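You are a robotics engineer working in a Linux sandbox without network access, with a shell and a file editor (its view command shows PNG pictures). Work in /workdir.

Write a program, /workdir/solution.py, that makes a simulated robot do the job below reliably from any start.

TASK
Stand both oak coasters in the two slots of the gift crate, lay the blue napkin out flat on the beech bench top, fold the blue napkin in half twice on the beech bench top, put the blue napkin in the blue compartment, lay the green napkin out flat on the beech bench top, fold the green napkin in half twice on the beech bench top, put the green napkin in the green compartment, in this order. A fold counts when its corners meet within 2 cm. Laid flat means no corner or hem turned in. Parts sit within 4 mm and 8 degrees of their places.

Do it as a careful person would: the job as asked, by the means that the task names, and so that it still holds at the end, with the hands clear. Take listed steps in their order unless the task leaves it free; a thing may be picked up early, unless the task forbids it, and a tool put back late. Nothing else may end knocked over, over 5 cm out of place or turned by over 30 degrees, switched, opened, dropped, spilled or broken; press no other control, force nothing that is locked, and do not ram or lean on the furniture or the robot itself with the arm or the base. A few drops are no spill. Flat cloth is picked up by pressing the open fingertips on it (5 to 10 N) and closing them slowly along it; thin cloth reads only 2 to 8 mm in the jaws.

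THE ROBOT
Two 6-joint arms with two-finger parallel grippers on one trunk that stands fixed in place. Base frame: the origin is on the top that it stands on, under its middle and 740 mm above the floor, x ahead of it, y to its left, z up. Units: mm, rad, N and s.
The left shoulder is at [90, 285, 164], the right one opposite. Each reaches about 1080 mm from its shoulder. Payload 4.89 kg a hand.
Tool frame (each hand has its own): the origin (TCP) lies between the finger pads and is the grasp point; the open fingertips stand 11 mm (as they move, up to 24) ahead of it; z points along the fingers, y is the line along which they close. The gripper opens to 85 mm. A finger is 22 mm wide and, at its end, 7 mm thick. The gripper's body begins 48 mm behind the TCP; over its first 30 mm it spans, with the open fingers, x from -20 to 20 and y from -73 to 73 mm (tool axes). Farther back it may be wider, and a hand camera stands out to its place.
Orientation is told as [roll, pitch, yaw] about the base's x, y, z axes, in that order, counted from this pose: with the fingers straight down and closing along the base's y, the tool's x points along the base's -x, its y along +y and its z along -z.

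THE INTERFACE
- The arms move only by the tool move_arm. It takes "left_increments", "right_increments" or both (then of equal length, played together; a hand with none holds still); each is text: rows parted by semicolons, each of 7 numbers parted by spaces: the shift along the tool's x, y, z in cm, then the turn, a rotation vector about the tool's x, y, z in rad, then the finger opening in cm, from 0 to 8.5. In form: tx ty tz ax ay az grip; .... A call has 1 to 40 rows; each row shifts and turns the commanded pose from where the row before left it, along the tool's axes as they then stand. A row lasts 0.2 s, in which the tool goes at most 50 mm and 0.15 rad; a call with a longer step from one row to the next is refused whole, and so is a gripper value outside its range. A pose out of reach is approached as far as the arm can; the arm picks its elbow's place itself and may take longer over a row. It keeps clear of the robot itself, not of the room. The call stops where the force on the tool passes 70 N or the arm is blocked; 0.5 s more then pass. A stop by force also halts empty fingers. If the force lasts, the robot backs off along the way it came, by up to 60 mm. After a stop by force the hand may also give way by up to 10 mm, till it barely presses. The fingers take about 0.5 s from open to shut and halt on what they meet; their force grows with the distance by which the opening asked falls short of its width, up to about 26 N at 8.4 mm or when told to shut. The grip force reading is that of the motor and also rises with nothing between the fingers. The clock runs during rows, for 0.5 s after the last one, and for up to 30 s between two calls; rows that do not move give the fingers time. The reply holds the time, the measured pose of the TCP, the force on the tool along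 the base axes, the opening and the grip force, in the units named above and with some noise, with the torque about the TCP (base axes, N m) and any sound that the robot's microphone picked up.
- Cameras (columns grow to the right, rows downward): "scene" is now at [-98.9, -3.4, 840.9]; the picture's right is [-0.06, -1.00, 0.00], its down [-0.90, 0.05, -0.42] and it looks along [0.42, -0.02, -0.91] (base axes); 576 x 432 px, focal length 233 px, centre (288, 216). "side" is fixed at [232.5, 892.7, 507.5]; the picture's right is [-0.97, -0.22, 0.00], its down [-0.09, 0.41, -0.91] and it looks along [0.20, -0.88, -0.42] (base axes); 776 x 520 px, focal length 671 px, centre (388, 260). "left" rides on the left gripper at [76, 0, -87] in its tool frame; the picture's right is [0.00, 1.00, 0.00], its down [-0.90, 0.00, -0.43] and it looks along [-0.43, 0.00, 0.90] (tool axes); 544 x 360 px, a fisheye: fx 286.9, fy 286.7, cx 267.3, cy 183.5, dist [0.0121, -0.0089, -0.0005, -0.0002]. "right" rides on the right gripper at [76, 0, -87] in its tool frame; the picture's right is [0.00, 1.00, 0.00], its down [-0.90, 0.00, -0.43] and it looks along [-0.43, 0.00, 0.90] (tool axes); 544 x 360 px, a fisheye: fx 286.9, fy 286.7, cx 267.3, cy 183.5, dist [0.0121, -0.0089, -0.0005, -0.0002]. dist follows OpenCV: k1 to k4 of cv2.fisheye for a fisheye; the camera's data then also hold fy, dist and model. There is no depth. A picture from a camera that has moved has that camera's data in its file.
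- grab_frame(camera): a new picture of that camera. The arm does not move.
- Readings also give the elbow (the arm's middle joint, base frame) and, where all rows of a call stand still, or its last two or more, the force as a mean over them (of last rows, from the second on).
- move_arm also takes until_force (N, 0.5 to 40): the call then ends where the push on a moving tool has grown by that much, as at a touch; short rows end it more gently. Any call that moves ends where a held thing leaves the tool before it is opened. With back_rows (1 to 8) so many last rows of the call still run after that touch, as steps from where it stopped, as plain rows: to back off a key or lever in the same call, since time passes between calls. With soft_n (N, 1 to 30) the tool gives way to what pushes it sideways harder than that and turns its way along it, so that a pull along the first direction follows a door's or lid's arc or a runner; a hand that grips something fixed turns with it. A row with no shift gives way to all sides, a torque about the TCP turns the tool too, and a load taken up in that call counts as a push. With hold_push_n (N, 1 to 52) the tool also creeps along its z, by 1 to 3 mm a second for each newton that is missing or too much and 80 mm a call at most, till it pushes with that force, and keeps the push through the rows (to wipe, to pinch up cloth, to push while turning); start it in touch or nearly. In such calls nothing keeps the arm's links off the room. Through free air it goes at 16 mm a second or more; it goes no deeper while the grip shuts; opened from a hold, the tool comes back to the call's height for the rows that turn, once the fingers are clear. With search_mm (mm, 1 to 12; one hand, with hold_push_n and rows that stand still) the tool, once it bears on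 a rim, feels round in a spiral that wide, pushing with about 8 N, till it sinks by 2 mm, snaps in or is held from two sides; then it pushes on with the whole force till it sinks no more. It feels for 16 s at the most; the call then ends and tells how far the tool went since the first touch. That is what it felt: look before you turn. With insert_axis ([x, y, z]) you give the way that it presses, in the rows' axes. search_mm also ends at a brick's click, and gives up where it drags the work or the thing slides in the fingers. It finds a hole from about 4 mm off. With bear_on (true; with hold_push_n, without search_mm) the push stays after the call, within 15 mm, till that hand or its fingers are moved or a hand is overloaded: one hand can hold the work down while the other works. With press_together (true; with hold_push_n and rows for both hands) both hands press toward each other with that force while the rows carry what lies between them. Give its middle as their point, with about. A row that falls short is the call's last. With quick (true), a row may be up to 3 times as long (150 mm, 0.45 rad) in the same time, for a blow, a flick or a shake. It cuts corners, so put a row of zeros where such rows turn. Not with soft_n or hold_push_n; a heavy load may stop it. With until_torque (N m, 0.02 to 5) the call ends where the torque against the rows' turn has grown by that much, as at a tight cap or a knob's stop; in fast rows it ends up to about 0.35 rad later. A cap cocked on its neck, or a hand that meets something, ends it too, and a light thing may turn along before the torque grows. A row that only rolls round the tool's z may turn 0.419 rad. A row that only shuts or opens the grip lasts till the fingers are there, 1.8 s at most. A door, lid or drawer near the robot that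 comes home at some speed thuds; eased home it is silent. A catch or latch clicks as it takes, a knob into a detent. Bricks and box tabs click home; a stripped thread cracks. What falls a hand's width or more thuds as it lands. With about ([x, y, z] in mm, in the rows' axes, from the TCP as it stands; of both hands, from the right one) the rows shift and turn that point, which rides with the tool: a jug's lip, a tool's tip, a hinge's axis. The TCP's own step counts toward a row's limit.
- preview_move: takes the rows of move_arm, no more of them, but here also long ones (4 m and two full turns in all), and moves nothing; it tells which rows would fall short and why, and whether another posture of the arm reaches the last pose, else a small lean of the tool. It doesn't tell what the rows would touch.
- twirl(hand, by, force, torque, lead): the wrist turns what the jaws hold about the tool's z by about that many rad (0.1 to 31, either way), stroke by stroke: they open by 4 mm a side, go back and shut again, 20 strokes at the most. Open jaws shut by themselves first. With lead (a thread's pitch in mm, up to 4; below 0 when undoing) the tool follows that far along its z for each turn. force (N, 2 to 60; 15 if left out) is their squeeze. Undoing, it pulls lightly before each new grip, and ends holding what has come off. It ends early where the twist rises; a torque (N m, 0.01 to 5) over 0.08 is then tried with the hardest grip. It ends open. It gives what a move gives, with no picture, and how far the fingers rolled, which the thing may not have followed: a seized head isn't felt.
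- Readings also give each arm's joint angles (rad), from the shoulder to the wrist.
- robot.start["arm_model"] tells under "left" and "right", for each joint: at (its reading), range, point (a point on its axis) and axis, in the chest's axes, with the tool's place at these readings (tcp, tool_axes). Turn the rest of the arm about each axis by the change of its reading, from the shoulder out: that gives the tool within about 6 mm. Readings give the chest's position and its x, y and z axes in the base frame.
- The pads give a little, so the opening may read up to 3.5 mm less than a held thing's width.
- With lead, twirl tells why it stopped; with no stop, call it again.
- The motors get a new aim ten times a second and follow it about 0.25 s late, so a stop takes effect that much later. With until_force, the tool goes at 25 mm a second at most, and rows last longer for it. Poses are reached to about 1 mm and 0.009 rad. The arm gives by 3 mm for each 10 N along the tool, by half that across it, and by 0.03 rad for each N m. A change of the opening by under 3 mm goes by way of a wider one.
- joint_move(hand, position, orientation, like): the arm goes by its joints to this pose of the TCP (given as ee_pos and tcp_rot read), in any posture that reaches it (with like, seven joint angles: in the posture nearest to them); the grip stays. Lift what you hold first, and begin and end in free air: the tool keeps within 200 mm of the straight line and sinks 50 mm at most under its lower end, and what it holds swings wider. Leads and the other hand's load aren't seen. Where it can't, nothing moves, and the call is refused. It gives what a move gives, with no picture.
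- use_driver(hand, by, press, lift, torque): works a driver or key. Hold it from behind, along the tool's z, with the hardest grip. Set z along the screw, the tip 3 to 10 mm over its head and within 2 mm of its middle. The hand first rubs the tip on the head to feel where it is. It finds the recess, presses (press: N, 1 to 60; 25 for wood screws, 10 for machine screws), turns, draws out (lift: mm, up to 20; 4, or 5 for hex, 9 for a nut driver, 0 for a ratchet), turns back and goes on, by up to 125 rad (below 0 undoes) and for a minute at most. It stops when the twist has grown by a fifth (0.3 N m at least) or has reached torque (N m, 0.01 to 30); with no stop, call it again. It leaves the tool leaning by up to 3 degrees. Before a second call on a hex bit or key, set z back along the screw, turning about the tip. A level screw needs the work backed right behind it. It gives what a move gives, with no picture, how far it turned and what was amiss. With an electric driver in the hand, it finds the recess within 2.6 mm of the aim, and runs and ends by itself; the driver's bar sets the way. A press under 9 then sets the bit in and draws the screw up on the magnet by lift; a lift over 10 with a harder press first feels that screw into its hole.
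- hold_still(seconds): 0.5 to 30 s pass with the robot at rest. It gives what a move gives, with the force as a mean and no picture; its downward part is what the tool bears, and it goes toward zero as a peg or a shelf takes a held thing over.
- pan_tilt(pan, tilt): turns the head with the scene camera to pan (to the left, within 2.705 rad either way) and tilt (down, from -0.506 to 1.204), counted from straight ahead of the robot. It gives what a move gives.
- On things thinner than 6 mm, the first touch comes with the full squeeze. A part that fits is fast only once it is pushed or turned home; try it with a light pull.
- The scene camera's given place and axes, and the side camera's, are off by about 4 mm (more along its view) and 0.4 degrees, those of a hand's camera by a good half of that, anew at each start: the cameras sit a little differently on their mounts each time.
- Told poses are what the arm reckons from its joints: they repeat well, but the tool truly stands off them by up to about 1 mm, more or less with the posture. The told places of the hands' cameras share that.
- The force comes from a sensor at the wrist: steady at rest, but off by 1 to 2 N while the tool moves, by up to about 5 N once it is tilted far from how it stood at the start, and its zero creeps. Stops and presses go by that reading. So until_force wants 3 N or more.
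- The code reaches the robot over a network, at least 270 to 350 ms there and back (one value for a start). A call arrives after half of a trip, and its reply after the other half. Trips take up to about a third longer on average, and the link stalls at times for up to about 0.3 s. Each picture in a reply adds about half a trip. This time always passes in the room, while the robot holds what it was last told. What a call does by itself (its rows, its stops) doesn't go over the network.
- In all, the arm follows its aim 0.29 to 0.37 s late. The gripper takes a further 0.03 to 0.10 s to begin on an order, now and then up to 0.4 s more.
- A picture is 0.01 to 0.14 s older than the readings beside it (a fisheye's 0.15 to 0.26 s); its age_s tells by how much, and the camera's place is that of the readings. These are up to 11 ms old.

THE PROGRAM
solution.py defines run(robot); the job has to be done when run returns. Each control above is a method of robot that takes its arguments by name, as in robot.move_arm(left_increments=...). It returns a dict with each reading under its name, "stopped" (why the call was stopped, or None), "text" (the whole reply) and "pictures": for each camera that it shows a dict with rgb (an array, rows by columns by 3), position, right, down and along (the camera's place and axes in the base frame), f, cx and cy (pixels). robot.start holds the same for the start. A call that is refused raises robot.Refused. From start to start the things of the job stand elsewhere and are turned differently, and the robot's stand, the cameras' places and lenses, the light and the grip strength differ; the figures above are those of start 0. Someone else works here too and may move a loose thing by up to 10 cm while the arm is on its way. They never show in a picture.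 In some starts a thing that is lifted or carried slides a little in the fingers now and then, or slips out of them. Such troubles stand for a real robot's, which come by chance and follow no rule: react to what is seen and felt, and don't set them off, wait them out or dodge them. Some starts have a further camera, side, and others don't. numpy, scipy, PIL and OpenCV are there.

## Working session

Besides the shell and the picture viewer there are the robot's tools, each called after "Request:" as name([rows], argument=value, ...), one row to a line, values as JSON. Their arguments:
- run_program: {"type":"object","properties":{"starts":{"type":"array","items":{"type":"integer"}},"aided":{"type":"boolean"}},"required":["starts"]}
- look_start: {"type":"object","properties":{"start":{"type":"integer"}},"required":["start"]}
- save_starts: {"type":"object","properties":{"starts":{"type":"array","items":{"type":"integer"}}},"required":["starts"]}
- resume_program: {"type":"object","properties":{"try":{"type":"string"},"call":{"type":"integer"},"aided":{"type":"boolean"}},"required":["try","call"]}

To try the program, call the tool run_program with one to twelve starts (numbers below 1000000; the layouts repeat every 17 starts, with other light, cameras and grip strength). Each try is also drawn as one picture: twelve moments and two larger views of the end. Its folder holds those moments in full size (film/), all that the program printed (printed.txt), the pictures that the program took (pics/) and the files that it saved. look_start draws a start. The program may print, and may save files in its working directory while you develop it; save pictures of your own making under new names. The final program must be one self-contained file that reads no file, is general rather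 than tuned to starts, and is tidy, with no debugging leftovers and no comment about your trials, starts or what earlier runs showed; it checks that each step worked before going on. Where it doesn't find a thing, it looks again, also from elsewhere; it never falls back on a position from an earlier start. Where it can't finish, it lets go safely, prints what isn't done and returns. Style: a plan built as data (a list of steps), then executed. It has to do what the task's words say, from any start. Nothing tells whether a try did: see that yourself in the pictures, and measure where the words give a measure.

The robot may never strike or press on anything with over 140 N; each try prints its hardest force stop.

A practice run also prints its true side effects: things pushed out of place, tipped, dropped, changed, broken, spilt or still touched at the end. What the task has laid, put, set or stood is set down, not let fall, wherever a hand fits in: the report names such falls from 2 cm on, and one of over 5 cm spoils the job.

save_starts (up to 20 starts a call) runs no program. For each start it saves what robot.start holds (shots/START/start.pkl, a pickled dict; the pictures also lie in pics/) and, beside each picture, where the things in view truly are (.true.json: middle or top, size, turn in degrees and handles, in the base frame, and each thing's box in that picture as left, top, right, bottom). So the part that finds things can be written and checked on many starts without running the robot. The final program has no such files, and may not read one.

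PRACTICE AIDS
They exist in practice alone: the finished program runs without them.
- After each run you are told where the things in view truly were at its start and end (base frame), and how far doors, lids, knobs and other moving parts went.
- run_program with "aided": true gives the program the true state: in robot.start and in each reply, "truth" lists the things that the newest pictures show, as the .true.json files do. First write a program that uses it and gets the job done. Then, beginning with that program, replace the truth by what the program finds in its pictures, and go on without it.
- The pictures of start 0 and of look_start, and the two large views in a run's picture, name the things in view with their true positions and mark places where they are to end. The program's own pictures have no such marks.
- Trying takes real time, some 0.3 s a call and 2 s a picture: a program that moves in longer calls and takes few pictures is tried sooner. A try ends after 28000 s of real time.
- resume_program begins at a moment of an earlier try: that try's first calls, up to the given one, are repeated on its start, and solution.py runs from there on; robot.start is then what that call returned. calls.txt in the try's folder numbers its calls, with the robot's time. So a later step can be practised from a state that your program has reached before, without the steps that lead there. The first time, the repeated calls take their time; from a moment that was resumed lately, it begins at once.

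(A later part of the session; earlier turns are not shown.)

```bash
cd /workdir; cat src/napkin.py
```

```text
from bench import *  #src
# ---------------------------------------------------------------- handling cloth

CLOTH_HOLD = 0.3  # the least opening that tells of cloth in the jaws
HEM_DEPTH = 32.0  # how far from a hem it is pinched, so that both fingers land on the cloth
END_DEPTH = 45.0  # how much of a halved napkin's end is pinched to fold it again
OVERSHOOT = 10.5  # how far that end is carried past the other one; its crease draws it back
FOLD_DEPTHS = (43.0, 49.0)  # how much of a twice folded napkin is pinched to carry it, at the first go and the second
FIRM_GRIP = 1.0  # the opening to ask for as it is carried
FULL_HOLD = 3.2  # the least opening that tells of both its halves in the jaws
TAIL_END = 46.0  # how far beyond a compartment's middle its corners are laid, clear of the far wall
CROSSWISE = {"left": -np.pi / 2, "right": np.pi / 2}  # the yaw at which the fingers close along x, camera outward
GIVE = 0.3  # by how much the arm yields along the tool for each newton

# A place to pinch: the point between the fingertips, the way into the cloth, the tool's yaw and how it leans aside.
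Grip = namedtuple("Grip", "point inward yaw splay", defaults=[np.zeros(2)])


def fingers_at(grip, shift, height, opening, lean=np.zeros(2)):
    """The pose with the fingertips over a grip's point plus a shift, their lowest edge at height, leaning that way."""
    axes = turned(grip.yaw)
    for way in (grip.splay, lean):
        axes = Rotation.from_rotvec(np.cross(UP, np.r_[way, 0])).as_matrix() @ axes
    height += np.abs(axes[2, :2]) @ [11, opening / 2 + 7]
    return Pose(np.r_[grip.point + shift, height] - axes[:, 2] * tip_ahead(opening), axes, opening)


def pressing_rows(poses):
    """Rows that change only the opening take seconds each; a slight shift along the fingers' edge keeps them short."""
    return [pose.but(by=pose.axes[:, 0] * 1.1 * (i % 2)) for i, pose in enumerate(poses)]


def hem_grips(a, b):
    """Grips for both hands near the ends of the hem from a to b, which has the cloth on its left; the nearer first."""
    along = unit(b - a)
    inward, yaw = left_of(along), nearest_angle(bearing(along), 0, np.pi)
    ends = sorted([a + 20 * along + HEM_DEPTH * inward, b - 20 * along + HEM_DEPTH * inward], key=lambda end: end @ heading(yaw))
    return {hand: Grip(end, inward, yaw) for hand, end in zip(HANDS if yaw < 0 else HANDS[::-1], ends)}


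class ClothMoves:
    """The ways in which the hands pick cloth up, carry it and lay it down."""

    def __init__(self, bench):
        self.bench, self.arms = bench, bench.arms

    def grips_now(self, hands, inward):
        aim = self.arms.aim
        return {hand: Grip(aim[hand].fingertips()[:2], inward, aim[hand].yaw(hand)) for hand in hands}

    def press_through(self, legs, press):
        """Goes through the legs, a row each, with the fingertips pressed on the bench; if they jam, just above it."""
        arms = self.arms
        try:
            arms.play({hand: pressing_rows([leg[hand] for leg in legs]) for hand in legs[0]}, hold_push_n=press)
        except Overload:
            arms.aim.update({hand: arms.measured(hand) for hand in legs[0]})
            arms.move({hand: pose.but(by=-2 * UP) for hand, pose in legs[-1].items()}, step=2)
            say(arms, "overload", COLOUR[0], legs[0])  #dev
            return
        for hand in legs[0]:
            surplus = max(arms.reply[hand + "_wrist_force"][2] - 9, 0)
            arms.aim[hand] = arms.aim[hand].but(by=arms.aim[hand].axes[:, 2] * GIVE * surplus)

    def pinch(self, grips, opening=40.0, press=7.0, level=0.0, clear=14.0, slide=0.0, drop=0.0, shut=0.0, twice=False):
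        """Presses the open fingertips on the cloth and shuts them; with slide 1, the inner one keeps its place.

        The outer fingertip stands lower by drop. A second stroke gathers a lower layer that lagged in the first.
        """
        arms = self.arms

        def at(height, gap=opening, drop=drop):
            lean = drop / (max(gap, 12) + 7)
            return {hand: fingers_at(grip, grip.inward * slide * (opening - gap) / 2, height, gap, -grip.inward * lean)
                    for hand, grip in grips.items()}

        arms.route(at(125), at(level + 4 + clear))
        arms.move(at(level + 4), step=5, until_force=8)
        height = level + 4 + max(arms.aim[hand].pos[2] - pose.pos[2] for hand, pose in at(level + 4).items())
        gaps = [opening] * 7 + list(np.linspace(opening, shut, 9)) + [shut] * 2
        self.press_through([at(height, gap) for gap in gaps], press)
        if twice:
            say(arms, "stroke1", COLOUR[0], grips)  #dev
            arms.move(*[at(level + rise, gap) for rise, gap in ((4, 0), (6, 6), (7.5, 10))], at(level + 7), step=4)
            say(arms, "reopened", COLOUR[0], grips)  #dev
            self.press_through([at(level + 3, gap, drop + 0.8) for gap in gaps], press)
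        say(arms, "pinched", COLOUR[0], grips)  #dev
        arms.holding = {hand: CLOTH_HOLD for hand in grips if arms.opening(hand) > CLOTH_HOLD}
        return len(arms.holding) == len(grips)

    def unpinch(self, grips, opening=44.0, slide=0.0, level=0.0, drop=0.0):
        """Presses the fingertips down and opens them, which draws the cloth between them flat."""
        shut = min(self.arms.aim[hand].grip for hand in grips)

        def at(gap):
            lean = drop / (max(gap, 30) + 7)
            return {hand: fingers_at(grip, -grip.inward * slide * gap / 2, level + 4, gap, grip.inward * lean)
                    for hand, grip in grips.items()}

        self.arms.holding.clear()
        self.arms.move(at(shut), step=8)
        self.press_through([at(gap) for gap in [shut] * 5 + list(np.linspace(shut, opening, 12)) + [opening] * 2], 4)
        say(self.arms, "unpinched", COLOUR[0], grips)  #dev
        self.lift_off(grips)

    def stroke_out(self, hand, grip, reach):
        """Pins the cloth with one finger and sweeps the other one out over a corner that is turned in."""
        self.arms.route({hand: fingers_at(grip, 0, 130, 0), OTHER[hand]: parked(OTHER[hand])}, {hand: fingers_at(grip, 0, 25, 0)})
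        self.unpinch({hand: grip}, reach, slide=1.0, drop=0.8)

    def lift_off(self, hands):
        aim = self.arms.aim
        self.arms.move({hand: aim[hand].but(by=15 * UP) for hand in hands}, step=5)
        self.arms.route({hand: aim[hand].but(z=130) for hand in hands})

    def stretch(self, left, right, skew):
        """Presses a hand on each of two opposite hems and draws them apart, and askew, till the cloth between lies smooth."""
        out, slack = unit(left - right), max(SIDE - length(left - right), 0)
        cramped = [max(290 - length(point - ARM_BASE[hand]), 0) for hand, point in zip(HANDS, (left, right))]
        lean = out * (cramped[1] - cramped[0]) / 220
        grips = {"left": Grip(left - 4 * out, -out, bearing(-out), lean),
                 "right": Grip(right + 4 * out, out, bearing(out), lean)}
        pull = out * (slack / 2 + 5) + skew / 2

        def at(part, height):
            return {hand: fingers_at(grip, OUTWARD[hand] * pull * part, height, 50) for hand, grip in grips.items()}

        self.arms.route(at(0, 110), at(0, 25))
        self.arms.move(at(0, 4), step=7)
        self.press_through([at(part, 4) for part in np.clip(np.arange(-5, 10) / 7, 0, 1)], 5)
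        self.lift_off(HANDS)

    def release(self, hands, way):
        """Lets go, and strokes the cloth that stood in the jaws down along way with the trailing finger."""
        grips = self.grips_now(hands, -way)

        def at(gone, height, gap):
            return {hand: fingers_at(grip, way * gone, height, gap) for hand, grip in grips.items()}

        self.arms.holding.clear()
        self.arms.move(at(1, 8, 12), at(2, 8, 24), at(4, 7, 32), at(14, 5, 32), at(35, 4, 32), at(33, 30, 32), step=9)
        self.arms.route(at(10, 110, 50))

    def draw_taut(self, most):
        """Moves the hands apart till the cloth between them pulls."""
        aim = self.arms.aim
        out = unit((aim["left"].pos - aim["right"].pos) * [1, 1, 0])
        self.arms.move({hand: aim[hand].but(by=out * OUTWARD[hand] * most / 2) for hand in HANDS}, step=3, until_force=3)
        say(self.arms, "taut", COLOUR[0])  #dev

    def hang(self, holder):
        """Holds the napkin up in front of the other hand."""
        arms, taker = self.arms, OTHER[holder]
        middle = mid_yaw(holder, hang_pose(holder).pos)
        high = hang_pose(holder, np.clip(arms.aim[holder].yaw(holder), middle - 2.7, middle + 2.7))
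        arms.route({holder: arms.aim[holder].but(z=380)}, {holder: high, taker: halfway(taker)}, {taker: lookout(taker)})

    def scan(self, holder, colour):
        """Turns the hanging napkin before the other hand's camera; gives the points of its body."""
        arms, taker = self.arms, OTHER[holder]
        first = arms.aim[holder].yaw(holder)
        way = 1.0 if first < mid_yaw(holder, arms.aim[holder].pos) else -1.0
        shots = []
        for k in range(6):
            arms.route({holder: hang_pose(holder, first + way * k * np.pi / 6)})
            view, hold = self.bench.look(taker), arms.measured(holder)
            shots.append((view, silhouette(view, self.bench.backdrops[taker], colour),
                          hold.pos - TIP * UP, hold.yaw(holder)))
        return carve(shots)

    def take_hem(self, holder, body, face):
        """The other hand takes the hanging napkin by a hem, on the side that brings this face of it underneath."""
        arms, taker, bite = self.arms, OTHER[holder], 25.0
        low = body[:, 2].min()
        tip = body[body[:, 2] < low + 6]
        tip = tip[np.linalg.norm(tip - tip[tip[:, 2].argmin()], axis=1) < 25].mean(0)[:2]

        def layer(rise):
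            flat = body[np.abs(body[:, 2] - low - rise) < 4.5, :2]
            return flat[np.linalg.norm(flat - tip, axis=1) < 1.2 * rise + 15]

        rise = float(np.clip(-low - 205, 50, 80))
        cut, spine = layer(rise), tip * (1 + rise / low)
        if not len(cut) or not len(layer(40)):
            return False
        look = lookout(taker)
        ahead, axis = heading(look.yaw(taker)), fit_line(layer(40))[1]
        middle, now = mid_yaw(holder, arms.aim[holder].pos), arms.aim[holder].yaw(holder)
        options = []
        for out in (axis, -axis):
            reach = (cut - spine) @ out
            edge = cut[reach > reach.max() - bite].mean(0)
            edge += out * (reach.max() - 4 - (edge - spine) @ out)
            yaw = nearest_angle(bearing(-ahead) - bearing(out), middle)
            cost = abs(yaw - now) * 4 - min(reach.max(), 65) - 100 * OUTWARD[taker] * cross(out, face)
            cost += 1000 * (abs(yaw - middle) > 2.9)
            options.append((cost, yaw, edge - out * bite))
        _, yaw, spot = min(options, key=lambda option: option[0])
        log("take: length %.0f" % -low, "tip", tip, "spot", spot, "costs", [round(o[0]) for o in options], "cross %.2f" % cross(axis, face))  #dev
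        hold = hang_pose(holder, yaw)
        target = hold.fingertips() + spin(yaw) @ np.r_[spot, low + rise]
        grip = Pose(target - look.axes[:, 2] * (TIP - 4), look.axes, OPEN)
        ready = grip.but(by=-np.r_[ahead, 0] * ((grip.pos - look.pos)[:2] @ ahead))
        arms.route({holder: hold, taker: ready})
        arms.route({taker: grip}, step=25)
        arms.move({taker: grip.but(grip=0)})
        say(arms, "taken", COLOUR[0])  #dev
        if arms.opening(taker) > CLOTH_HOLD:
            arms.holding[taker] = CLOTH_HOLD
        else:
            arms.route({taker: look})
        return taker in arms.holding

    def spread_and_lay(self, holder):
        """Brings both hands level, draws the napkin taut and drags it on to the bench, toward the robot."""
        arms, taker, way = self.arms, OTHER[holder], heading(np.pi)
        span = length(arms.aim[holder].fingertips() - arms.aim[taker].fingertips()) - 30
        places = {hand: [372, 20 * OUTWARD[holder] + span / 2 * OUTWARD[hand], 320] for hand in HANDS}
        yaws = {taker: CROSSWISE[taker]}
        swung = arms.aim[holder].yaw(holder) + yaws[taker] - lookout(taker).yaw(taker)
        middle = mid_yaw(holder, places[holder])
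        yaws[holder] = np.clip(swung, middle - 2.5, middle + 2.5)
        arms.route({hand: Pose(places[hand], turned(yaws[hand]), 0) for hand in HANDS}, step=35, turn=0.12)
        self.draw_taut(90)
        grips = self.grips_now(HANDS, -way)

        def at(gone, height):
            return {hand: fingers_at(grip, way * gone, height, 0) for hand, grip in grips.items()}

        arms.route(at(0, 225), step=35)
        arms.move(at(12, 200), at(65, 180), at(210, 35), at(235, 8), step=18)
        self.release(HANDS, way)
        return way

    def lay_by_hem(self, grips):
        """Lifts the napkin by the hem that is pinched and drags it on to the bench, along the crate."""
        arms = self.arms
        near, far = grips.values()
        middle, half = (near.point + far.point) / 2, length(far.point - near.point) / 2 - 4
        way = np.array([0.0, np.sign(cross(near.inward, heading(near.yaw)))])
        goal = np.array([WORK_SPOT[0] - 3, -155 * way[1]])

        def swung(part, z):
            frame = Place(middle + (goal - middle) * part ** np.array([0.6, 2.0]), near.yaw * (1 - part))
            return {hand: Pose([*frame.at([x, 0]), z], turned(frame.yaw), 0) for hand, x in zip(grips, (-half, half))}

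        arms.route(swung(0, 250), step=35)
        arms.move(*[swung(part, 265) for part in ramp(max(abs(near.yaw) / 0.13, length(goal - middle) / 25, 7))])
        self.draw_taut(30)
        taut = self.grips_now(HANDS, -way)

        def at(gone, height):
            return {hand: fingers_at(grip, way * gone, height, 0) for hand, grip in taut.items()}

        arms.move(at(0, 223), at(30, 203), at(110, 173), at(280, 40), at(298, 30), at(288, 4), step=16)
        say(arms, "down", COLOUR[0])  #dev
        self.unpinch(self.grips_now(HANDS, -way), slide=1.0)
        return way

    def drape(self, grips, path, level, lean):
        """Lays what hangs from the grips down along a path of (way gone, height, share of the lean); lets go."""
        def at(gone, height, share=1.0, gap=0.0):
            return {hand: fingers_at(grip, grip.inward * gone, level + height, gap, grip.inward * lean * share)
                    for hand, grip in grips.items()}

        self.arms.route(at(*path[0]), step=20)
        say(self.arms, "lifted", COLOUR[0], grips)  #dev
        self.arms.move(*[at(*point) for point in path[1:]], at(0, 4.5), step=12)
        say(self.arms, "down", COLOUR[0], grips)  #dev
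        self.arms.holding.clear()
        self.arms.move(at(1, 4, gap=12), at(3, 4, gap=24), at(3 + 40 * lean, 30, gap=28), step=8)
        self.arms.route(at(3 + 55 * lean, 125, 0, 40))

    def halve(self, grips, way):
        """Lifts the line that halves the napkin and lays both halves down together, dragging them that way."""
        self.arms.route({hand: fingers_at(grip, 0, 135, 0) for hand, grip in grips.items()}, step=20)
< truncated lines 277-400 >
...          self.outline = self.find()
            q = self.outline.quad()  #dev
            say(self.arms, "seen area %.2f quad %s sides %s dents %s" % (self.outline.area / SIDE ** 2, q.round().astype(int).tolist(), side_lengths(q).round(), self.outline.dents(q).round()), COLOUR[0], [])  #dev
        return self.outline

    def take_in_hand(self):
        """The outline to work by, which is out of date from then on."""
        outline, self.outline = self.seen(), None
        return outline

    def have_room(self, grips, opening=40.0):
        return all(self.bench.has_room(hand, grip.point, grip.yaw, opening) for hand, grip in grips.items())

    def pinch(self, grips, **options):
        """Pinches with each hand, or else smooths the pleats out again."""
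        if not self.moves.pinch(grips, **options):
            self.misses += [grip.point for grip in grips.values()]
            self.moves.unpinch(grips)
            raise Trouble("the pinch did not catch the cloth")
        self.handled, self.folds, self.stretches, self.strokes, self.misses = True, 0, 0, 0, []

    def missed_near(self, point):
        return sum(length(point - miss) < 20 for miss in self.misses)

    # laying it out

    def best_tip(self, outline):
        """The hand and the grip for the most corner-like tip of the outline, or else for any part of the cloth."""
        places = [(corner.doubt + rank, corner.tip + corner.inward * inset, corner.inward, bearing(corner.inward) + turn)
                  for corner in outline.corners() for rank, inset, turn in ((0, 16, np.pi / 2), (0.7, 22, 0))]
        if self.loose_side is not None:
            tip, inward = outline.points[np.argmax(outline.points @ self.loose_side)], -self.loose_side
            places += [(rank, tip + inward * 36, inward, bearing(inward) + turn) for rank, turn in ((-5, np.pi / 2), (-4, 0))]
        inside = grid(*[np.arange(low, high, 15.0) for low, high in zip(outline.points.min(0), outline.points.max(0))])
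        places += [(30 - outline.depth(point) / 5, point, unit(outline.middle - point), self.bench.crate.yaw + turn)
                   for point in inside.reshape(-1, 2) if outline.depth(point) > 6 for turn in (0, np.pi / 2)]
        options = []
        for cost, point, inward, across in places:
            for hand in HANDS:
                middle = mid_yaw(hand, point)
                for yaw in nearest_angle(across + np.array([0, np.pi]), middle):
                    worry = 10 * self.missed_near(point) + abs(yaw - middle) / 20 - OUTWARD[hand] * point[1] / 1000
                    options.append((cost + worry, hand, Grip(point, inward, yaw)))
        for _, hand, grip in sorted(options, key=lambda option: option[0]):
            if OUTWARD[hand] * grip.point[1] > -160 and self.have_room({hand: grip}):
                log("tip %.1f" % _, hand, grip.point, "yaw %.2f" % grip.yaw)  #dev
                return hand, grip
        raise Trouble(f"there is no room to pinch the {self.colour} napkin")

    def best_hem(self, outline, square):
        """Grips for the stretch of the outline that is most surely a free hem; None if none is sure enough."""
        if square:
            corners = outline.quad()
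            hems = [((dent + abs(SIDE - length(b - a)) / 2) / 5, a, b)
                    for dent, (a, b) in zip(outline.dents(corners), sides(corners))]
        else:
            hems = outline.hems()
        options = []
        for doubt, a, b in hems:
            grips = hem_grips(a, b)
            doubt += (3 if square else 12) * max(cross(self.held_side, unit(b - a)) - 0.5, 0)
            doubt += 1.5 * max(self.missed_near(grip.point) for grip in grips.values()) ** 2
            if doubt < 7.5 and self.have_room(grips):
                options.append((doubt, grips))
        log("hems", [(round(float(d), 1), [g.point.round().tolist() for g in gs.values()]) for d, gs in sorted(options, key=lambda o: o[0])[:2]], "square" * int(square), "lays", self.hem_lays)  #dev
        return min(options, key=lambda option: option[0])[1] if options else None

    def shake_out(self, outline):
        """Hangs the napkin up by a tip, takes a hem with the other hand and lays it down spread between the two."""
        holder, grip = self.best_tip(outline)
        self.arms.route({OTHER[holder]: parked(OTHER[holder])})
        opening, press = (40.0, 7.0) if self.loose_side is None or self.misses else (34.0, 6.0)  # a small one takes one layer
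        self.pinch({holder: grip}, opening=opening, press=press, level=2.0, clear=60.0)
        self.hem_lays, self.loose_side = 0, None
        self.moves.hang(holder)
        upper_face = heading(bearing(grip.inward) - grip.yaw)
        for _ in range(3):
            body = self.moves.scan(holder, self.colour)
            if len(body) and body[:, 2].min() > -225:
                self.loose_side = np.array([0.0, -OUTWARD[holder]])
                raise Trouble("the napkin does not come open as it hangs")
            if len(body) and self.moves.take_hem(holder, body, upper_face):
                self.held_side = self.moves.spread_and_lay(holder)
                return
        raise Trouble("the second hand did not catch the hanging napkin")

    def smooth(self, corners):
        """Stretches the napkin across its near and its far end, and pulls it square as it does so."""
        far_left, near_left, near_right, far_right = facing(corners, heading(np.pi / 2))
        along = unit(far_left + far_right - near_left - near_right)
        skew = along * ((far_right + near_right - far_left - near_left) @ along) / 2
        self.stretches += 1
        log("SMOOTH skew", skew)  #dev
        for part in (0.16, 0.84):
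            self.moves.stretch(near_left + (far_left - near_left) * part, near_right + (far_right - near_right) * part, 0.4 * skew)

    def stroke_a_corner(self, outline):
        """Strokes out the corner that is turned in the most; tells whether there was one that a hand could reach."""
        corners = outline.quad()
        for corner in sorted([corner for corner in corners if outline.depth(corner) < -10], key=outline.depth):
            inward = unit(corners.mean(0) - corner)
            depth = float(np.clip(20 - 2 * outline.depth(corner), 45, 95))
            point, reach = corner + inward * depth, min(depth, OPEN)
            middle = point - inward * reach / 2
            for hand in HANDS if point[1] > 0 else HANDS[::-1]:
                yaw = nearest_angle(bearing(inward) + np.pi / 2, mid_yaw(hand, point), np.pi)
                away = middle - ARM_BASE[hand]
                aside = left_of(inward) * np.sign(cross(inward, away)) * np.clip(280 - length(away), 0, 40) * 1.6
                if self.bench.has_room(hand, middle + aside, yaw, reach):
                    log("STROKE", hand, corner, "dent %.0f" % -outline.depth(corner), aside)  #dev
                    self.strokes += 1
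                    self.moves.stroke_out(hand, Grip(point, inward, yaw, aside / 220), reach)
                    return True
        return False

    def open_up(self):
        """One round of laying out: smoothing it, laying it by a hem if one lies free, or else shaking it out."""
        outline = self.take_in_hand()
        corners = outline.quad()
        spans = side_lengths(corners)
        square = outline.area > 0.76 * SIDE ** 2 and spans.min() > SIDE - 65 and spans.max() < SIDE + 20
        if square and self.hem_lays and self.is_squarely_placed(corners):
            if self.strokes < self.stretches and self.stroke_a_corner(outline):
                return
            if self.stretches < 2:
                return self.smooth(corners)
        grips = self.best_hem(outline, square) if self.hem_lays < 3 and self.loose_side is None else None
        if grips is None:
            return self.shake_out(outline)
        self.pinch(grips)
        self.hem_lays += 1
        self.held_side = self.moves.lay_by_hem(grips)

    def is_squarely_placed(self, corners):
        grips = self.first_fold(corners)
        return abs(grips["left"].yaw) < 0.3 and abs(corners.mean(0)[1]) < 90 and self.have_room(grips)

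    def is_flat(self):
        """Whether it lies smooth and square, with no corner or hem turned in."""
        outline = self.seen()
        corners, tips = outline.quad(), outline.tips()
        spans, diagonals = side_lengths(tips), np.linalg.norm(tips[:2] - tips[2:], axis=1)
        lenience = 3 * (self.stretches > 1)
        log("flat? spans", spans, "diagonals", diagonals)  #dev
        return (self.stretches > 0 and spans.min() > SIDE - 11 - lenience and spans.max() < SIDE + 12
                and np.ptp(diagonals) < 15 + 3 * lenience and outline.area > 0.92 * SIDE ** 2
                and outline.dents(corners).max() < 8 + lenience and self.is_squarely_placed(corners))

    # folding it

    def open_hand(self):
        """The hand on whose side the hems meet in the first fold: the hem by which it was laid down goes underneath."""
        return "right" if self.held_side[1] > 0.5 else "left"

    def first_fold(self, corners):
        """Grips on the line that halves the flat napkin from near to far."""
        a, b, c, d = facing(corners, heading(np.pi / 2))
        near, far, hand = (b + c) / 2, (a + d) / 2, self.open_hand()
        along = unit(far - near)
        way, yaw = -OUTWARD[hand] * left_of(along), bearing(along)
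        return {hand: Grip(near + 22 * along, way, yaw), OTHER[hand]: Grip(far - 22 * along, way, yaw)}

    def ends(self, corners):
        """The near and the far end of a napkin that has been folded, each as its open corner and its other one."""
        far_right, far_left, near_left, near_right = facing(corners, heading(0))
        order = 1 if self.open_hand() == "left" else -1
        return (near_left, near_right)[::order], (far_left, far_right)[::order]

    def end_grips(self, end, depth, aside=0.0, apart=82.0):
        """Grips for both hands, side by side, that lie so far beyond an end; the one at the open corner first."""
        hand, out = self.open_hand(), unit(end[0] - end[1])
        ahead = -OUTWARD[hand] * left_of(out)
        first = end[0] + depth * ahead + (aside - 20) * out
        return {hand: Grip(first, ahead, bearing(-out), 0.12 * out),
                OTHER[hand]: Grip(first - apart * out, ahead, bearing(out), -0.22 * out)}

    def fold_once(self):
        grips = self.first_fold(self.take_in_hand().tips())
        self.attempts += 1
        order_corners(self); tell(self.arms, "flat")  #dev
        self.pinch(grips, opening=39.0, press=9.0)
        self.loose_side = unit(np.array([1.0, OUTWARD[self.open_hand()]]))
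        self.moves.halve(grips, np.array([0.0, -OUTWARD[self.open_hand()]]))
        self.folds = 1
        tell(self.arms, "halved")  #dev

    def is_all_held(self):
        """Whether no layer of the end that is raised lies behind on the bench."""
        hand = self.open_hand()
        view, hold = self.bench.look(hand), self.arms.aim[hand].fingertips()[:2]
        behind = hold + grid(np.arange(-110.0, -20.0, 2.0), np.arange(-70.0, 71.0, 2.0))
        log("behind", 4 * view.sample(colour_mask(view, self.colour), behind, 5.0).sum())  #dev
        return 4 * view.sample(colour_mask(view, self.colour), behind, 5.0).sum() < 250

    def fold_again(self):
        near, far = self.ends(self.take_in_hand().tips())
        opening = END_DEPTH - 5
        log("near", near, "far", far)  #dev
        self.pinch(self.end_grips(near, END_DEPTH - opening / 2), opening=opening, press=8.0, level=1.0, slide=1.0, twice=True)
        self.moves.turn_over(self.end_grips(near, END_DEPTH), self.end_grips(far, OVERSHOOT - END_DEPTH, 4.5), self.is_all_held)
        grips = self.end_grips(far, -76)
        for _ in range(2):
            self.moves.smooth_down({hand: grip._replace(inward=-grip.inward) for hand, grip in grips.items()}, 84.0)
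            tell(self.arms, "swept")  #dev
        self.folds = 2

    def leeway(self):
        """By how much a fold's outline may be off beyond the usual, once several attempts have creased the cloth."""
        return 3.0 * max(self.attempts - 2, 0)

    def is_halved(self):
        if self.folds != 1:
            return False
        outline = self.seen()
        corners = facing(outline.quad(), heading(-np.pi / 2))
        shortfall = np.tile([SIDE, SIDE / 2], 2) - side_lengths(corners)
        excess = side_lengths(facing(outline.box(), heading(-np.pi / 2)))[:2] - [SIDE, SIDE / 2]
        log("halved?", shortfall, excess, outline.dents(corners))  #dev
        return max(shortfall.max() - 15, *(excess - [13, 8]), outline.dents(corners).max() - 13) < self.leeway()

    def is_quartered(self):
        if self.folds != 2:
            return False
        outline = self.seen()
        corners = outline.quad()
        excess = side_lengths(corners) - SIDE / 2
        log("quartered?", excess, outline.dents(corners))  #dev
        return max(-excess.min() - 13, excess.max() - 17, outline.dents(corners).max() - 18) < self.leeway()

    # putting it away

    def stow(self):
        """Takes the folded napkin by the middle of its last fold and lays it into its compartment."""
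        hand, home = self.side, self.bench.compartment(self.colour)
        _, _, left, right = facing(self.take_in_hand().quad(), heading(0))
        edge, inward = (left + right) / 2, left_of(unit(right - left))

        def grip_at(depth):
            return Grip(edge + depth * inward, inward, bearing(inward) + CROSSWISE[hand])

        self.arms.route({OTHER[hand]: parked(OTHER[hand])})
        for depth in FOLD_DEPTHS:
            opening = depth + 10
            self.pinch({hand: grip_at(depth - opening / 2)}, opening=opening, press=9.0, clear=25.0, slide=1.0, drop=2.6,
                       shut=FIRM_GRIP)
            self.folds = 2
            tell(self.arms, "regripped %d" % depth)  #dev
            if self.moves.raise_edge(hand, grip_at(depth)) or depth == FOLD_DEPTHS[-1]:
                break
            edge = edge - 12 * inward  # drawing it back as it is set down keeps it from buckling
            self.moves.unpinch({hand: grip_at(depth)}, opening, slide=1.0, level=2.0)
            tell(self.arms, "relaid")  #dev
        self.moves.carry(hand, grip_at(depth), SIDE / 2 + 2 - depth, home)
        tell(self.arms, "stowed")  #dev
        pin = home.at([-24, 40 * OUTWARD[self.open_hand()]])
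        self.moves.smooth_down({hand: Grip(pin, -heading(home.yaw), home.yaw + CROSSWISE[hand])}, 76.0, FLOOR_TOP)
        tell(self.arms, "smoothed")  #dev

    def is_stowed(self):
        """Whether it lies folded in its compartment, with nothing of it hanging over the rim."""
        self.bench.look_at_crate()
        if self.folds != 2 or self.bench.contents(self.colour) is None:
            return False
        if self.bench.overhang(self.colour) > 300:
            self.folds = 0
        return self.folds == 2
```

```bash
cd /workdir; for s in 168 170 171 172 173 174 175 176 177 178 179; do echo "== $s"; grep -E "^(T (flat|halved|swept)|halved\?|quartered\?|behind)" runs/061_start$s/log.txt | sed -E 's/ open [0-9. ]+$//' | uniq | cut -c1-130; done
```

```text
== 168
T flat [[95,-195,2],[95,54,1],[350,-191,1],[345,61,4]] gap 358
T halved [[89,69,2],[100,74,2],[348,73,1],[352,70,4]] gap 263
halved? [ 7.6  4.6 -2.   4.2] [ 2.1 -1. ] [3.3 3.5 9.6 9.6]
behind 0
T swept [[360,66,14],[370,75,1],[340,81,1],[341,80,1]] gap 31
T swept [[362,68,12],[370,78,1],[340,83,1],[341,82,2]] gap 30
quartered? [-1.2  1.4 -2.8  9.1] [3.8 3.6 6.6 6.6]
== 170
T flat [[101,-198,1],[108,55,5],[357,-196,1],[354,57,9]] gap 359
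T halved [[96,74,1],[104,76,6],[353,71,1],[356,69,9]] gap 260
halved? [ 0.2  2.1 -6.8  2. ] [7.3 1.5] [1.3 2.3 3.3 3.3]
behind 0
T swept [[348,69,8],[354,71,14],[354,75,1],[358,74,9]] gap 14
T swept [[362,69,9],[365,71,10],[361,75,1],[365,74,8]] gap 11
quartered? [-1.6  2.4  3.3  0.2] [2.2 4.3 4.3 2.5]
T flat [[108,-200,2],[113,50,1],[360,-199,1],[360,55,1]] gap 359
T halved [[97,70,1],[105,74,2],[350,74,1],[355,71,1]] gap 258
halved? [ 2.3  1.2 -5.8  4.1] [5.  1.9] [1.6 5.1 7.9 7.9]
behind 0
T swept [[372,69,17],[378,73,7],[338,79,1],[342,77,1]] gap 41
T swept [[384,73,13],[381,77,1],[339,80,1],[343,77,1]] gap 47
quartered? [ -1.2 -10.    2.    9.1] [ 3.6  3.6 10.3 10.3]
== 171
T flat [[97,206,1],[93,-40,3],[352,193,2],[339,-58,1]] gap 358
T halved [[94,-73,1],[99,-70,4],[351,-69,1],[349,-71,1]] gap 257
halved? [-3.4  3.3  4.4  2.6] [4.4 1.2] [5.3 5.3 1.3 3.9]
behind 0
T swept [[361,-69,15],[361,-73,13],[350,-74,1],[348,-78,1]] gap 21
T swept [[362,-73,14],[362,-76,13],[351,-76,1],[350,-80,1]] gap 19
quartered? [ 2.8 -0.8 -1.1  0.2] [5.5 5.5 1.7 1.7]
T flat [[103,-196,2],[98,55,1],[357,-182,1],[339,62,7]] gap 351
T halved [[95,73,1],[100,72,2],[351,70,1],[343,63,9]] gap 256
halved? [ 3.9  0.2 -7.4  1.7] [5.6 1.8] [0.4 9.5 9.5 3.4]
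behind 0
T swept [[362,83,10],[358,84,8],[354,73,1],[347,65,5]] gap 24
T swept [[363,83,8],[361,82,7],[358,71,1],[349,63,4]] gap 25
quartered? [-1.1  3.3 10.6 -1.7] [ 1.4 16.3 16.3  1.4]
== 172
T flat [[107,210,1],[96,-42,3],[347,196,1],[347,-61,1]] gap 362
T halved [[97,-73,1],[102,-72,5],[350,-72,8],[355,-72,9]] gap 258
halved? [-5.7  1.7  6.4  0.4] [6.4 2.8] [5.3 3.7 1.7 5.3]
behind 32
T swept [[373,-27,25],[376,-33,24],[349,-65,4],[355,-62,4]] gap 50
T swept [[385,-26,24],[385,-31,21],[352,-64,4],[358,-61,4]] gap 54
quartered? [ 5.7 10.7 17.  11.5] [ 7.  16.7 16.7  3.9]
T flat [[107,-200,4],[111,52,8],[359,-192,5],[353,62,1]] gap 359
T halved [[122,68,1],[99,61,6],[341,66,1],[345,74,1]] gap 246
halved? [ 5.1 -0.5  6.4  6.2] [-3.4  1.5] [11.9  7.2  7.2 11.9]
behind 1816
== 173
T flat [[116,165,1],[123,-80,1],[372,172,2],[375,-77,8]] gap 355
T halved [[91,-67,1],[96,-69,2],[349,-74,1],[347,-68,10]] gap 258
halved? [-4.4  1.   3.8  2. ] [6.  1.6] [3.7 3.7 1.  3.5]
behind 0
T swept [[348,-66,4],[356,-72,14],[346,-76,1],[347,-71,2]] gap 17
T swept [[363,-68,2],[375,-70,2],[353,-75,1],[354,-70,1]] gap 23
quartered? [ 2.9  6.4  1.1 13.4] [2.7 4.7 4.7 2.7]
== 174
T flat [[99,196,1],[108,-57,6],[354,202,1],[359,-52,8]] gap 359
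T halved [[108,-71,1],[103,-76,5],[364,-48,1],[357,-67,7]] gap 263
halved? [-5.1  7.  -3.5 -2.4] [9.2 1.2] [7.2 7.2 3.1 3.1]
behind 0
T swept [[345,-70,17],[348,-67,6],[368,-43,1],[362,-65,4]] gap 39
T swept [[347,-68,18],[352,-62,10],[371,-37,1],[366,-59,5]] gap 43
quartered? [ 0.3 -1.4 11.5 -3.4] [6.6 6.6 8.9 8.9]
T flat [[114,-204,1],[101,40,12],[368,-176,1],[345,72,12]] gap 360
T halved [[100,75,1],[109,70,12],[356,59,1],[359,55,13]] gap 260
halved? [ 4.7 17.7 -9.6 -6.4] [9.  0.1] [6.4 5.6 5.6 6.4]
== 175
T flat [[105,204,1],[90,-47,7],[351,185,1],[340,-68,1]] gap 359
T halved [[101,-75,1],[105,-75,6],[356,-66,1],[359,-45,2]] gap 260
halved? [-5.7 12.4  1.  -4.8] [6.8 1.9] [4.8 4.8 3.8 3.6]
behind 0
T swept [[365,-61,7],[372,-60,11],[367,-59,1],[373,-45,2]] gap 19
T swept [[369,-60,4],[377,-57,8],[371,-55,1],[376,-41,2]] gap 20
quartered? [-2.7  7.7  9.2 -5.6] [ 4.2  5.1 11.5 11.5]
== 176
T flat [[99,196,3],[91,-53,2],[347,198,1],[341,-54,9]] gap 359
T halved [[100,-70,1],[97,-75,1],[353,-72,1],[347,-69,10]] gap 256
halved? [-3.5  0.6 -2.3  1.4] [5.1 2.2] [4.6 4.6 1.4 1.5]
behind 0
T swept [[332,-78,14],[344,-77,16],[357,-71,1],[355,-68,9]] gap 29
T swept [[356,-81,13],[358,-79,14],[368,-71,1],[365,-69,8]] gap 20
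quartered? [-0.5 -0.4  8.8 -0.2] [2.2 7.4 7.4 3.1]
T flat [[113,195,9],[107,-49,8],[360,197,1],[360,-51,2]] gap 353
T halved [[99,-69,1],[102,-71,11],[354,-70,1],[356,-66,6]] gap 257
halved? [-4.4  0.7  1.4  2.4] [4.9 1.2] [4.7 4.7 2.  3.7]
behind 0
T swept [[377,-71,6],[372,-80,1],[365,-73,1],[366,-71,3]] gap 13
T swept [[375,-79,3],[372,-82,1],[364,-75,1],[366,-73,2]] gap 12
quartered? [-3.1  1.2  8.7  4. ] [2.6 9.5 9.5 3.1]
== 177
T flat [[107,227,1],[71,-11,3],[358,182,1],[316,-63,2]] gap 357
T halved [[102,-68,1],[98,-51,5],[359,-52,1],[352,-54,5]] gap 261
halved? [-8.  15.2  4.9 -7. ] [6.7 1. ] [8.6 5.  3.5 8.6]
T flat [[107,-193,1],[101,59,1],[353,-191,2],[352,57,1]] gap 355
T halved [[100,74,1],[100,76,2],[353,68,1],[353,69,1]] gap 253
halved? [ 1.   1.7 -1.8  0.1] [2.4 2. ] [1.3 6.5 6.5 3.9]
behind 0
T swept [[357,75,12],[375,74,7],[354,73,1],[354,73,1]] gap 22
T swept [[358,75,12],[375,74,6],[354,73,1],[354,73,1]] gap 22
quartered? [ 1.9  2.8 -2.5 11.2] [3.3 5.3 5.3 4.1]
== 178
T flat [[111,221,3],[89,-26,10],[352,204,2],[336,-47,6]] gap 350
T halved [[96,-74,1],[98,-70,13],[349,-73,1],[348,-70,9]] gap 253
halved? [-0.4  3.   8.   2.9] [0.6 2. ] [5.9 5.3 2.2 5.9]
behind 0
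T swept [[351,-73,15],[362,-78,1],[352,-75,1],[351,-72,6]] gap 18
T swept [[367,-82,17],[370,-81,1],[357,-76,1],[358,-73,5]] gap 20
quartered? [ 2.6  2.8  7.6 -0.8] [ 3.2 11.1 11.1  3.2]
T flat [[104,-203,2],[104,44,1],[361,-193,1],[355,56,3]] gap 361
T halved [[94,75,1],[98,74,2],[352,68,7],[349,72,11]] gap 258
halved? [ 4.6  3.6 -2.1  2.4] [2.2 0.5] [1.2 1.8 3.9 3.9]
behind 0
T swept [[366,68,13],[363,75,2],[361,68,1],[361,71,3]] gap 13
T swept [[376,76,5],[374,77,1],[363,67,1],[363,71,2]] gap 16
quartered? [ 6.2  4.2  3.6 -2.3] [11.3 11.3  5.   2. ]
== 179
T flat [[103,204,1],[100,-40,1],[359,193,3],[350,-61,2]] gap 362
T halved [[97,-73,1],[103,-70,2],[355,-67,1],[348,-70,3]] gap 258
halved? [-2.1  5.4  3.7  0.3] [3.1 0.1] [5.1 5.1 0.7 3. ]
behind 0
T swept [[374,-73,12],[373,-75,11],[362,-77,1],[365,-79,2]] gap 17
T swept [[371,-76,10],[372,-75,10],[362,-79,1],[364,-81,1]] gap 14
quartered? [ 1.9  2.2 -1.3 -0.3] [3.2 3.3 3.3 2.9]
T flat [[126,-182,1],[111,69,1],[380,-161,1],[358,77,10]] gap 354
T halved [[99,71,1],[100,74,1],[355,66,1],[348,60,13]] gap 256
halved? [ 0.7  0.7 -1.9  1.1] [3.7 2. ] [0.7 9.7 9.7 3.8]
behind 0
T swept [[355,64,10],[361,73,15],[369,65,1],[365,64,5]] gap 18
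T swept [[357,67,10],[362,72,13],[369,64,1],[365,64,3]] gap 16
quartered? [-0.5  0.4  0.5  0.3] [3.3 2.9 2.9 3.3]
```

```bash
cd /workdir; sed -n 272,402p src/napkin.py
```

```text
        self.arms.route(at(3 + 55 * lean, 125, 0, 40))

    def halve(self, grips, way):
        """Lifts the line that halves the napkin and lays both halves down together, dragging them that way."""
        self.arms.route({hand: fingers_at(grip, 0, 135, 0) for hand, grip in grips.items()}, step=20)
        near, far = grips.values()
        half = np.array([length(far.point - near.point) / 2, 0])
        ends = {hand: Grip(WORK_SPOT - [6, 0] + 42 * way + out, way, 0.0) for hand, out in zip(grips, (-half, half))}
        self.drape(ends, [(-205, 140, 0), (-195, 114, 0), (-110, 88, 0.33), (-30, 25, 1)], 0.0, 0.5)

    def turn_over(self, starts, ends, is_all_held):
        """Carries the pinched end of a napkin over to its other end and lets go; puts it back if a layer stays behind."""
        def at(part, height, lean=0.0, gap=0.0, beyond=0.0):
            blend = {hand: Grip(*[a + (b - a) * part for a, b in zip(starts[hand], ends[hand])]) for hand in starts}
            return {hand: fingers_at(grip, grip.inward * beyond, height, gap, grip.inward * lean) for hand, grip in blend.items()}

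        lean = 0.3
        self.arms.move(at(0, 9), at(0.1, 25), at(0.35, 58), step=12)
        tell(self.arms, "raised")  #dev
        if not is_all_held():
            self.arms.move(at(0.08, 25), at(0, 10), step=12)
            self.unpinch(starts, END_DEPTH + 6, slide=1.0, level=1.0)
            raise Trouble("the lower layer did not come along")
        self.arms.move(at(0.6, 62, lean / 3), at(0.88, 34, lean), at(1, 12, lean), step=12)
        self.arms.holding.clear()
        self.arms.move(at(1, 14, lean, 8), at(1, 16, lean, 18), at(1, 48, lean, 18, 36 * lean), step=6)
        self.arms.route({hand: self.arms.aim[hand].but(z=130) for hand in starts})
        tell(self.arms, "released")  #dev

    def smooth_down(self, grips, reach, level=0.0):
        """Pins a folded napkin with one finger of each hand and sweeps the other ones out over its end."""
        self.arms.route(*[{hand: fingers_at(grip, 0, height, 0) for hand, grip in grips.items()} for height in (130, level + 30)])
        self.unpinch(grips, reach, slide=1.0, level=level + 5, drop=4.0)

    def raise_edge(self, hand, grip):
        """Raises the pinched edge of a folded napkin a little; tells whether both its halves stay in the jaws."""
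        path = [(0, 3), (0, 8), (1, 15), (3, 25)]
        self.arms.move(*[{hand: fingers_at(grip, grip.inward * back, height, FIRM_GRIP)} for back, height in path], step=6)
        tell(self.arms, "tried")  #dev
        return self.arms.opening(hand) > FULL_HOLD

    def carry(self, hand, start, tail, home):
        """Lifts a folded napkin, of which tail hangs from the jaws, and draws it down over a compartment's far rim."""
        def at(grip, back, height):
            return {hand: fingers_at(grip, grip.inward * back, height, FIRM_GRIP)}

        short = tail - TAIL_END
        end, rim = Grip(home.at([-short, 0]), heading(home.yaw), home.yaw + CROSSWISE[hand]), COMPARTMENT + short
        self.arms.move(at(start, 25, 80), at(start, 45, 135), step=12)
        tell(self.arms, "aloft")  #dev
        self.arms.route(at(start, 55, 225), at(end, rim + 54, 225), at(end, rim + 54, tail + 76), step=30)
        tell(self.arms, "hanging")  #dev
        path = [(rim + 50, RIM_TOP + tail - 5), (rim - 30, RIM_TOP + 0.62 * tail), (42, 48), (12, 22), (0, FLOOR_TOP + 7)]
        self.arms.move(*[at(end, *point) for point in path], step=12)
        tell(self.arms, "landed")  #dev
        self.unpinch({hand: end}, COMPARTMENT - short - 17, slide=1.0, level=FLOOR_TOP + 2)

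    def set_down(self):
        """Lays whatever cloth is still held on the bench, with one hand."""
        arms = self.arms
        aloft = [hand for hand in arms.holding if arms.aim[hand].pos[2] > 70]
        holder = max(aloft, key=lambda hand: arms.aim[hand].pos[2], default=None)
        arms.holding = {holder: CLOTH_HOLD} if holder else {}
        if holder:
            arms.park([OTHER[holder]])
            way = np.array([0.0, OUTWARD[holder]])
            grip = Grip(np.array([WORK_SPOT[0], 0.0]), -way, 0.0)
            arms.route({holder: arms.aim[holder].but(z=max(arms.aim[holder].pos[2], 380))},
                       {holder: fingers_at(grip, -140 * way, 355, 0)})
            arms.move(*[{holder: fingers_at(grip, way * y, z, 0)} for y, z in ((-120, 270), (120, 8))], step=20)
            self.release([holder], way)


# ---------------------------------------------------------------- the napkins

class Napkin:
    """One napkin on its way from a heap to its compartment."""

    def __init__(self, moves, colour):
        self.moves, self.bench, self.arms, self.colour = moves, moves.bench, moves.arms, colour
        self.side = "left" if COMPARTMENT_Y[colour] > 0 else "right"
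        self.outline = None  # as last seen; None once it may have moved
        self.handled = False
        self.held_side = np.zeros(2)  # the side by which it was last laid down is a fold more often than a hem
        self.hem_lays = 0  # since it was last shaken out
        self.stretches = self.strokes = 0  # since it was last laid down
        self.folds = 0  # that it is known to have
        self.attempts = 0  # at folding it
        self.misses = []  # places where a pinch caught nothing
        self.loose_side = None  # while it lies in layers, the side on which their corners are

    def look_at(self, spot):
        """The patch of its colour that is nearest to a spot, seen from above that spot."""
        hand = "left" if spot[1] > -130 else "right"
        place = np.minimum(spot + [42, 0], [560, np.inf])
        place = ARM_BASE[hand] + unit(place - ARM_BASE[hand]) * max(length(place - ARM_BASE[hand]), 300)
        self.arms.route({hand: Pose([*place, 300], turned(0, 0.15), OPEN), OTHER[hand]: parked(OTHER[hand])})
        view = self.bench.look(hand)
        mask = colour_mask(view, self.colour, zoom=2)
        view.blank(mask, self.bench.compartment(self.colour), (COMPARTMENT + 4,) * 2, [RIM_TOP], zoom=2)
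        found = [outline for outline in patches(view, mask, self.colour, 3.0)
                 if 60 < outline.middle[0] < 720 and abs(outline.middle[1] - self.bench.crate.middle[1]) < 600
                 and min(length(outline.middle - base) for base in ARM_BASE.values()) > 170]
        return max(found, key=lambda outline: outline.depth(spot), default=None)

    def look_round(self, spot):
        for _ in range(3):
            outline = self.look_at(spot)
            if outline is None or length(outline.middle - spot) < 50:
                break
            spot = outline.middle
        return outline

    def find(self):
        beside = np.array([0, 280 * OUTWARD[self.side]])
        outline = self.look_round(WORK_SPOT if self.handled else self.bench.crate.at(beside))
        if outline is None:
            crate = self.bench.look_at_crate()
            outline = self.bench.contents(self.colour)
            for spot in (crate.at(beside), WORK_SPOT, crate.middle, crate.at(-beside)):
                outline = outline or self.look_round(spot)
        if outline is None:
            raise Trouble(f"the {self.colour} napkin is not to be seen")
        return outline

    def seen(self):
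        if self.outline is None:
            COLOUR[0] = self.colour + " napkin"  #dev
            self.outline = self.find()
            q = self.outline.quad()  #dev
            say(self.arms, "seen area %.2f quad %s sides %s dents %s" % (self.outline.area / SIDE ** 2, q.round().astype(int).tolist(), side_lengths(q).round(), self.outline.dents(q).round()), COLOUR[0], [])  #dev
```

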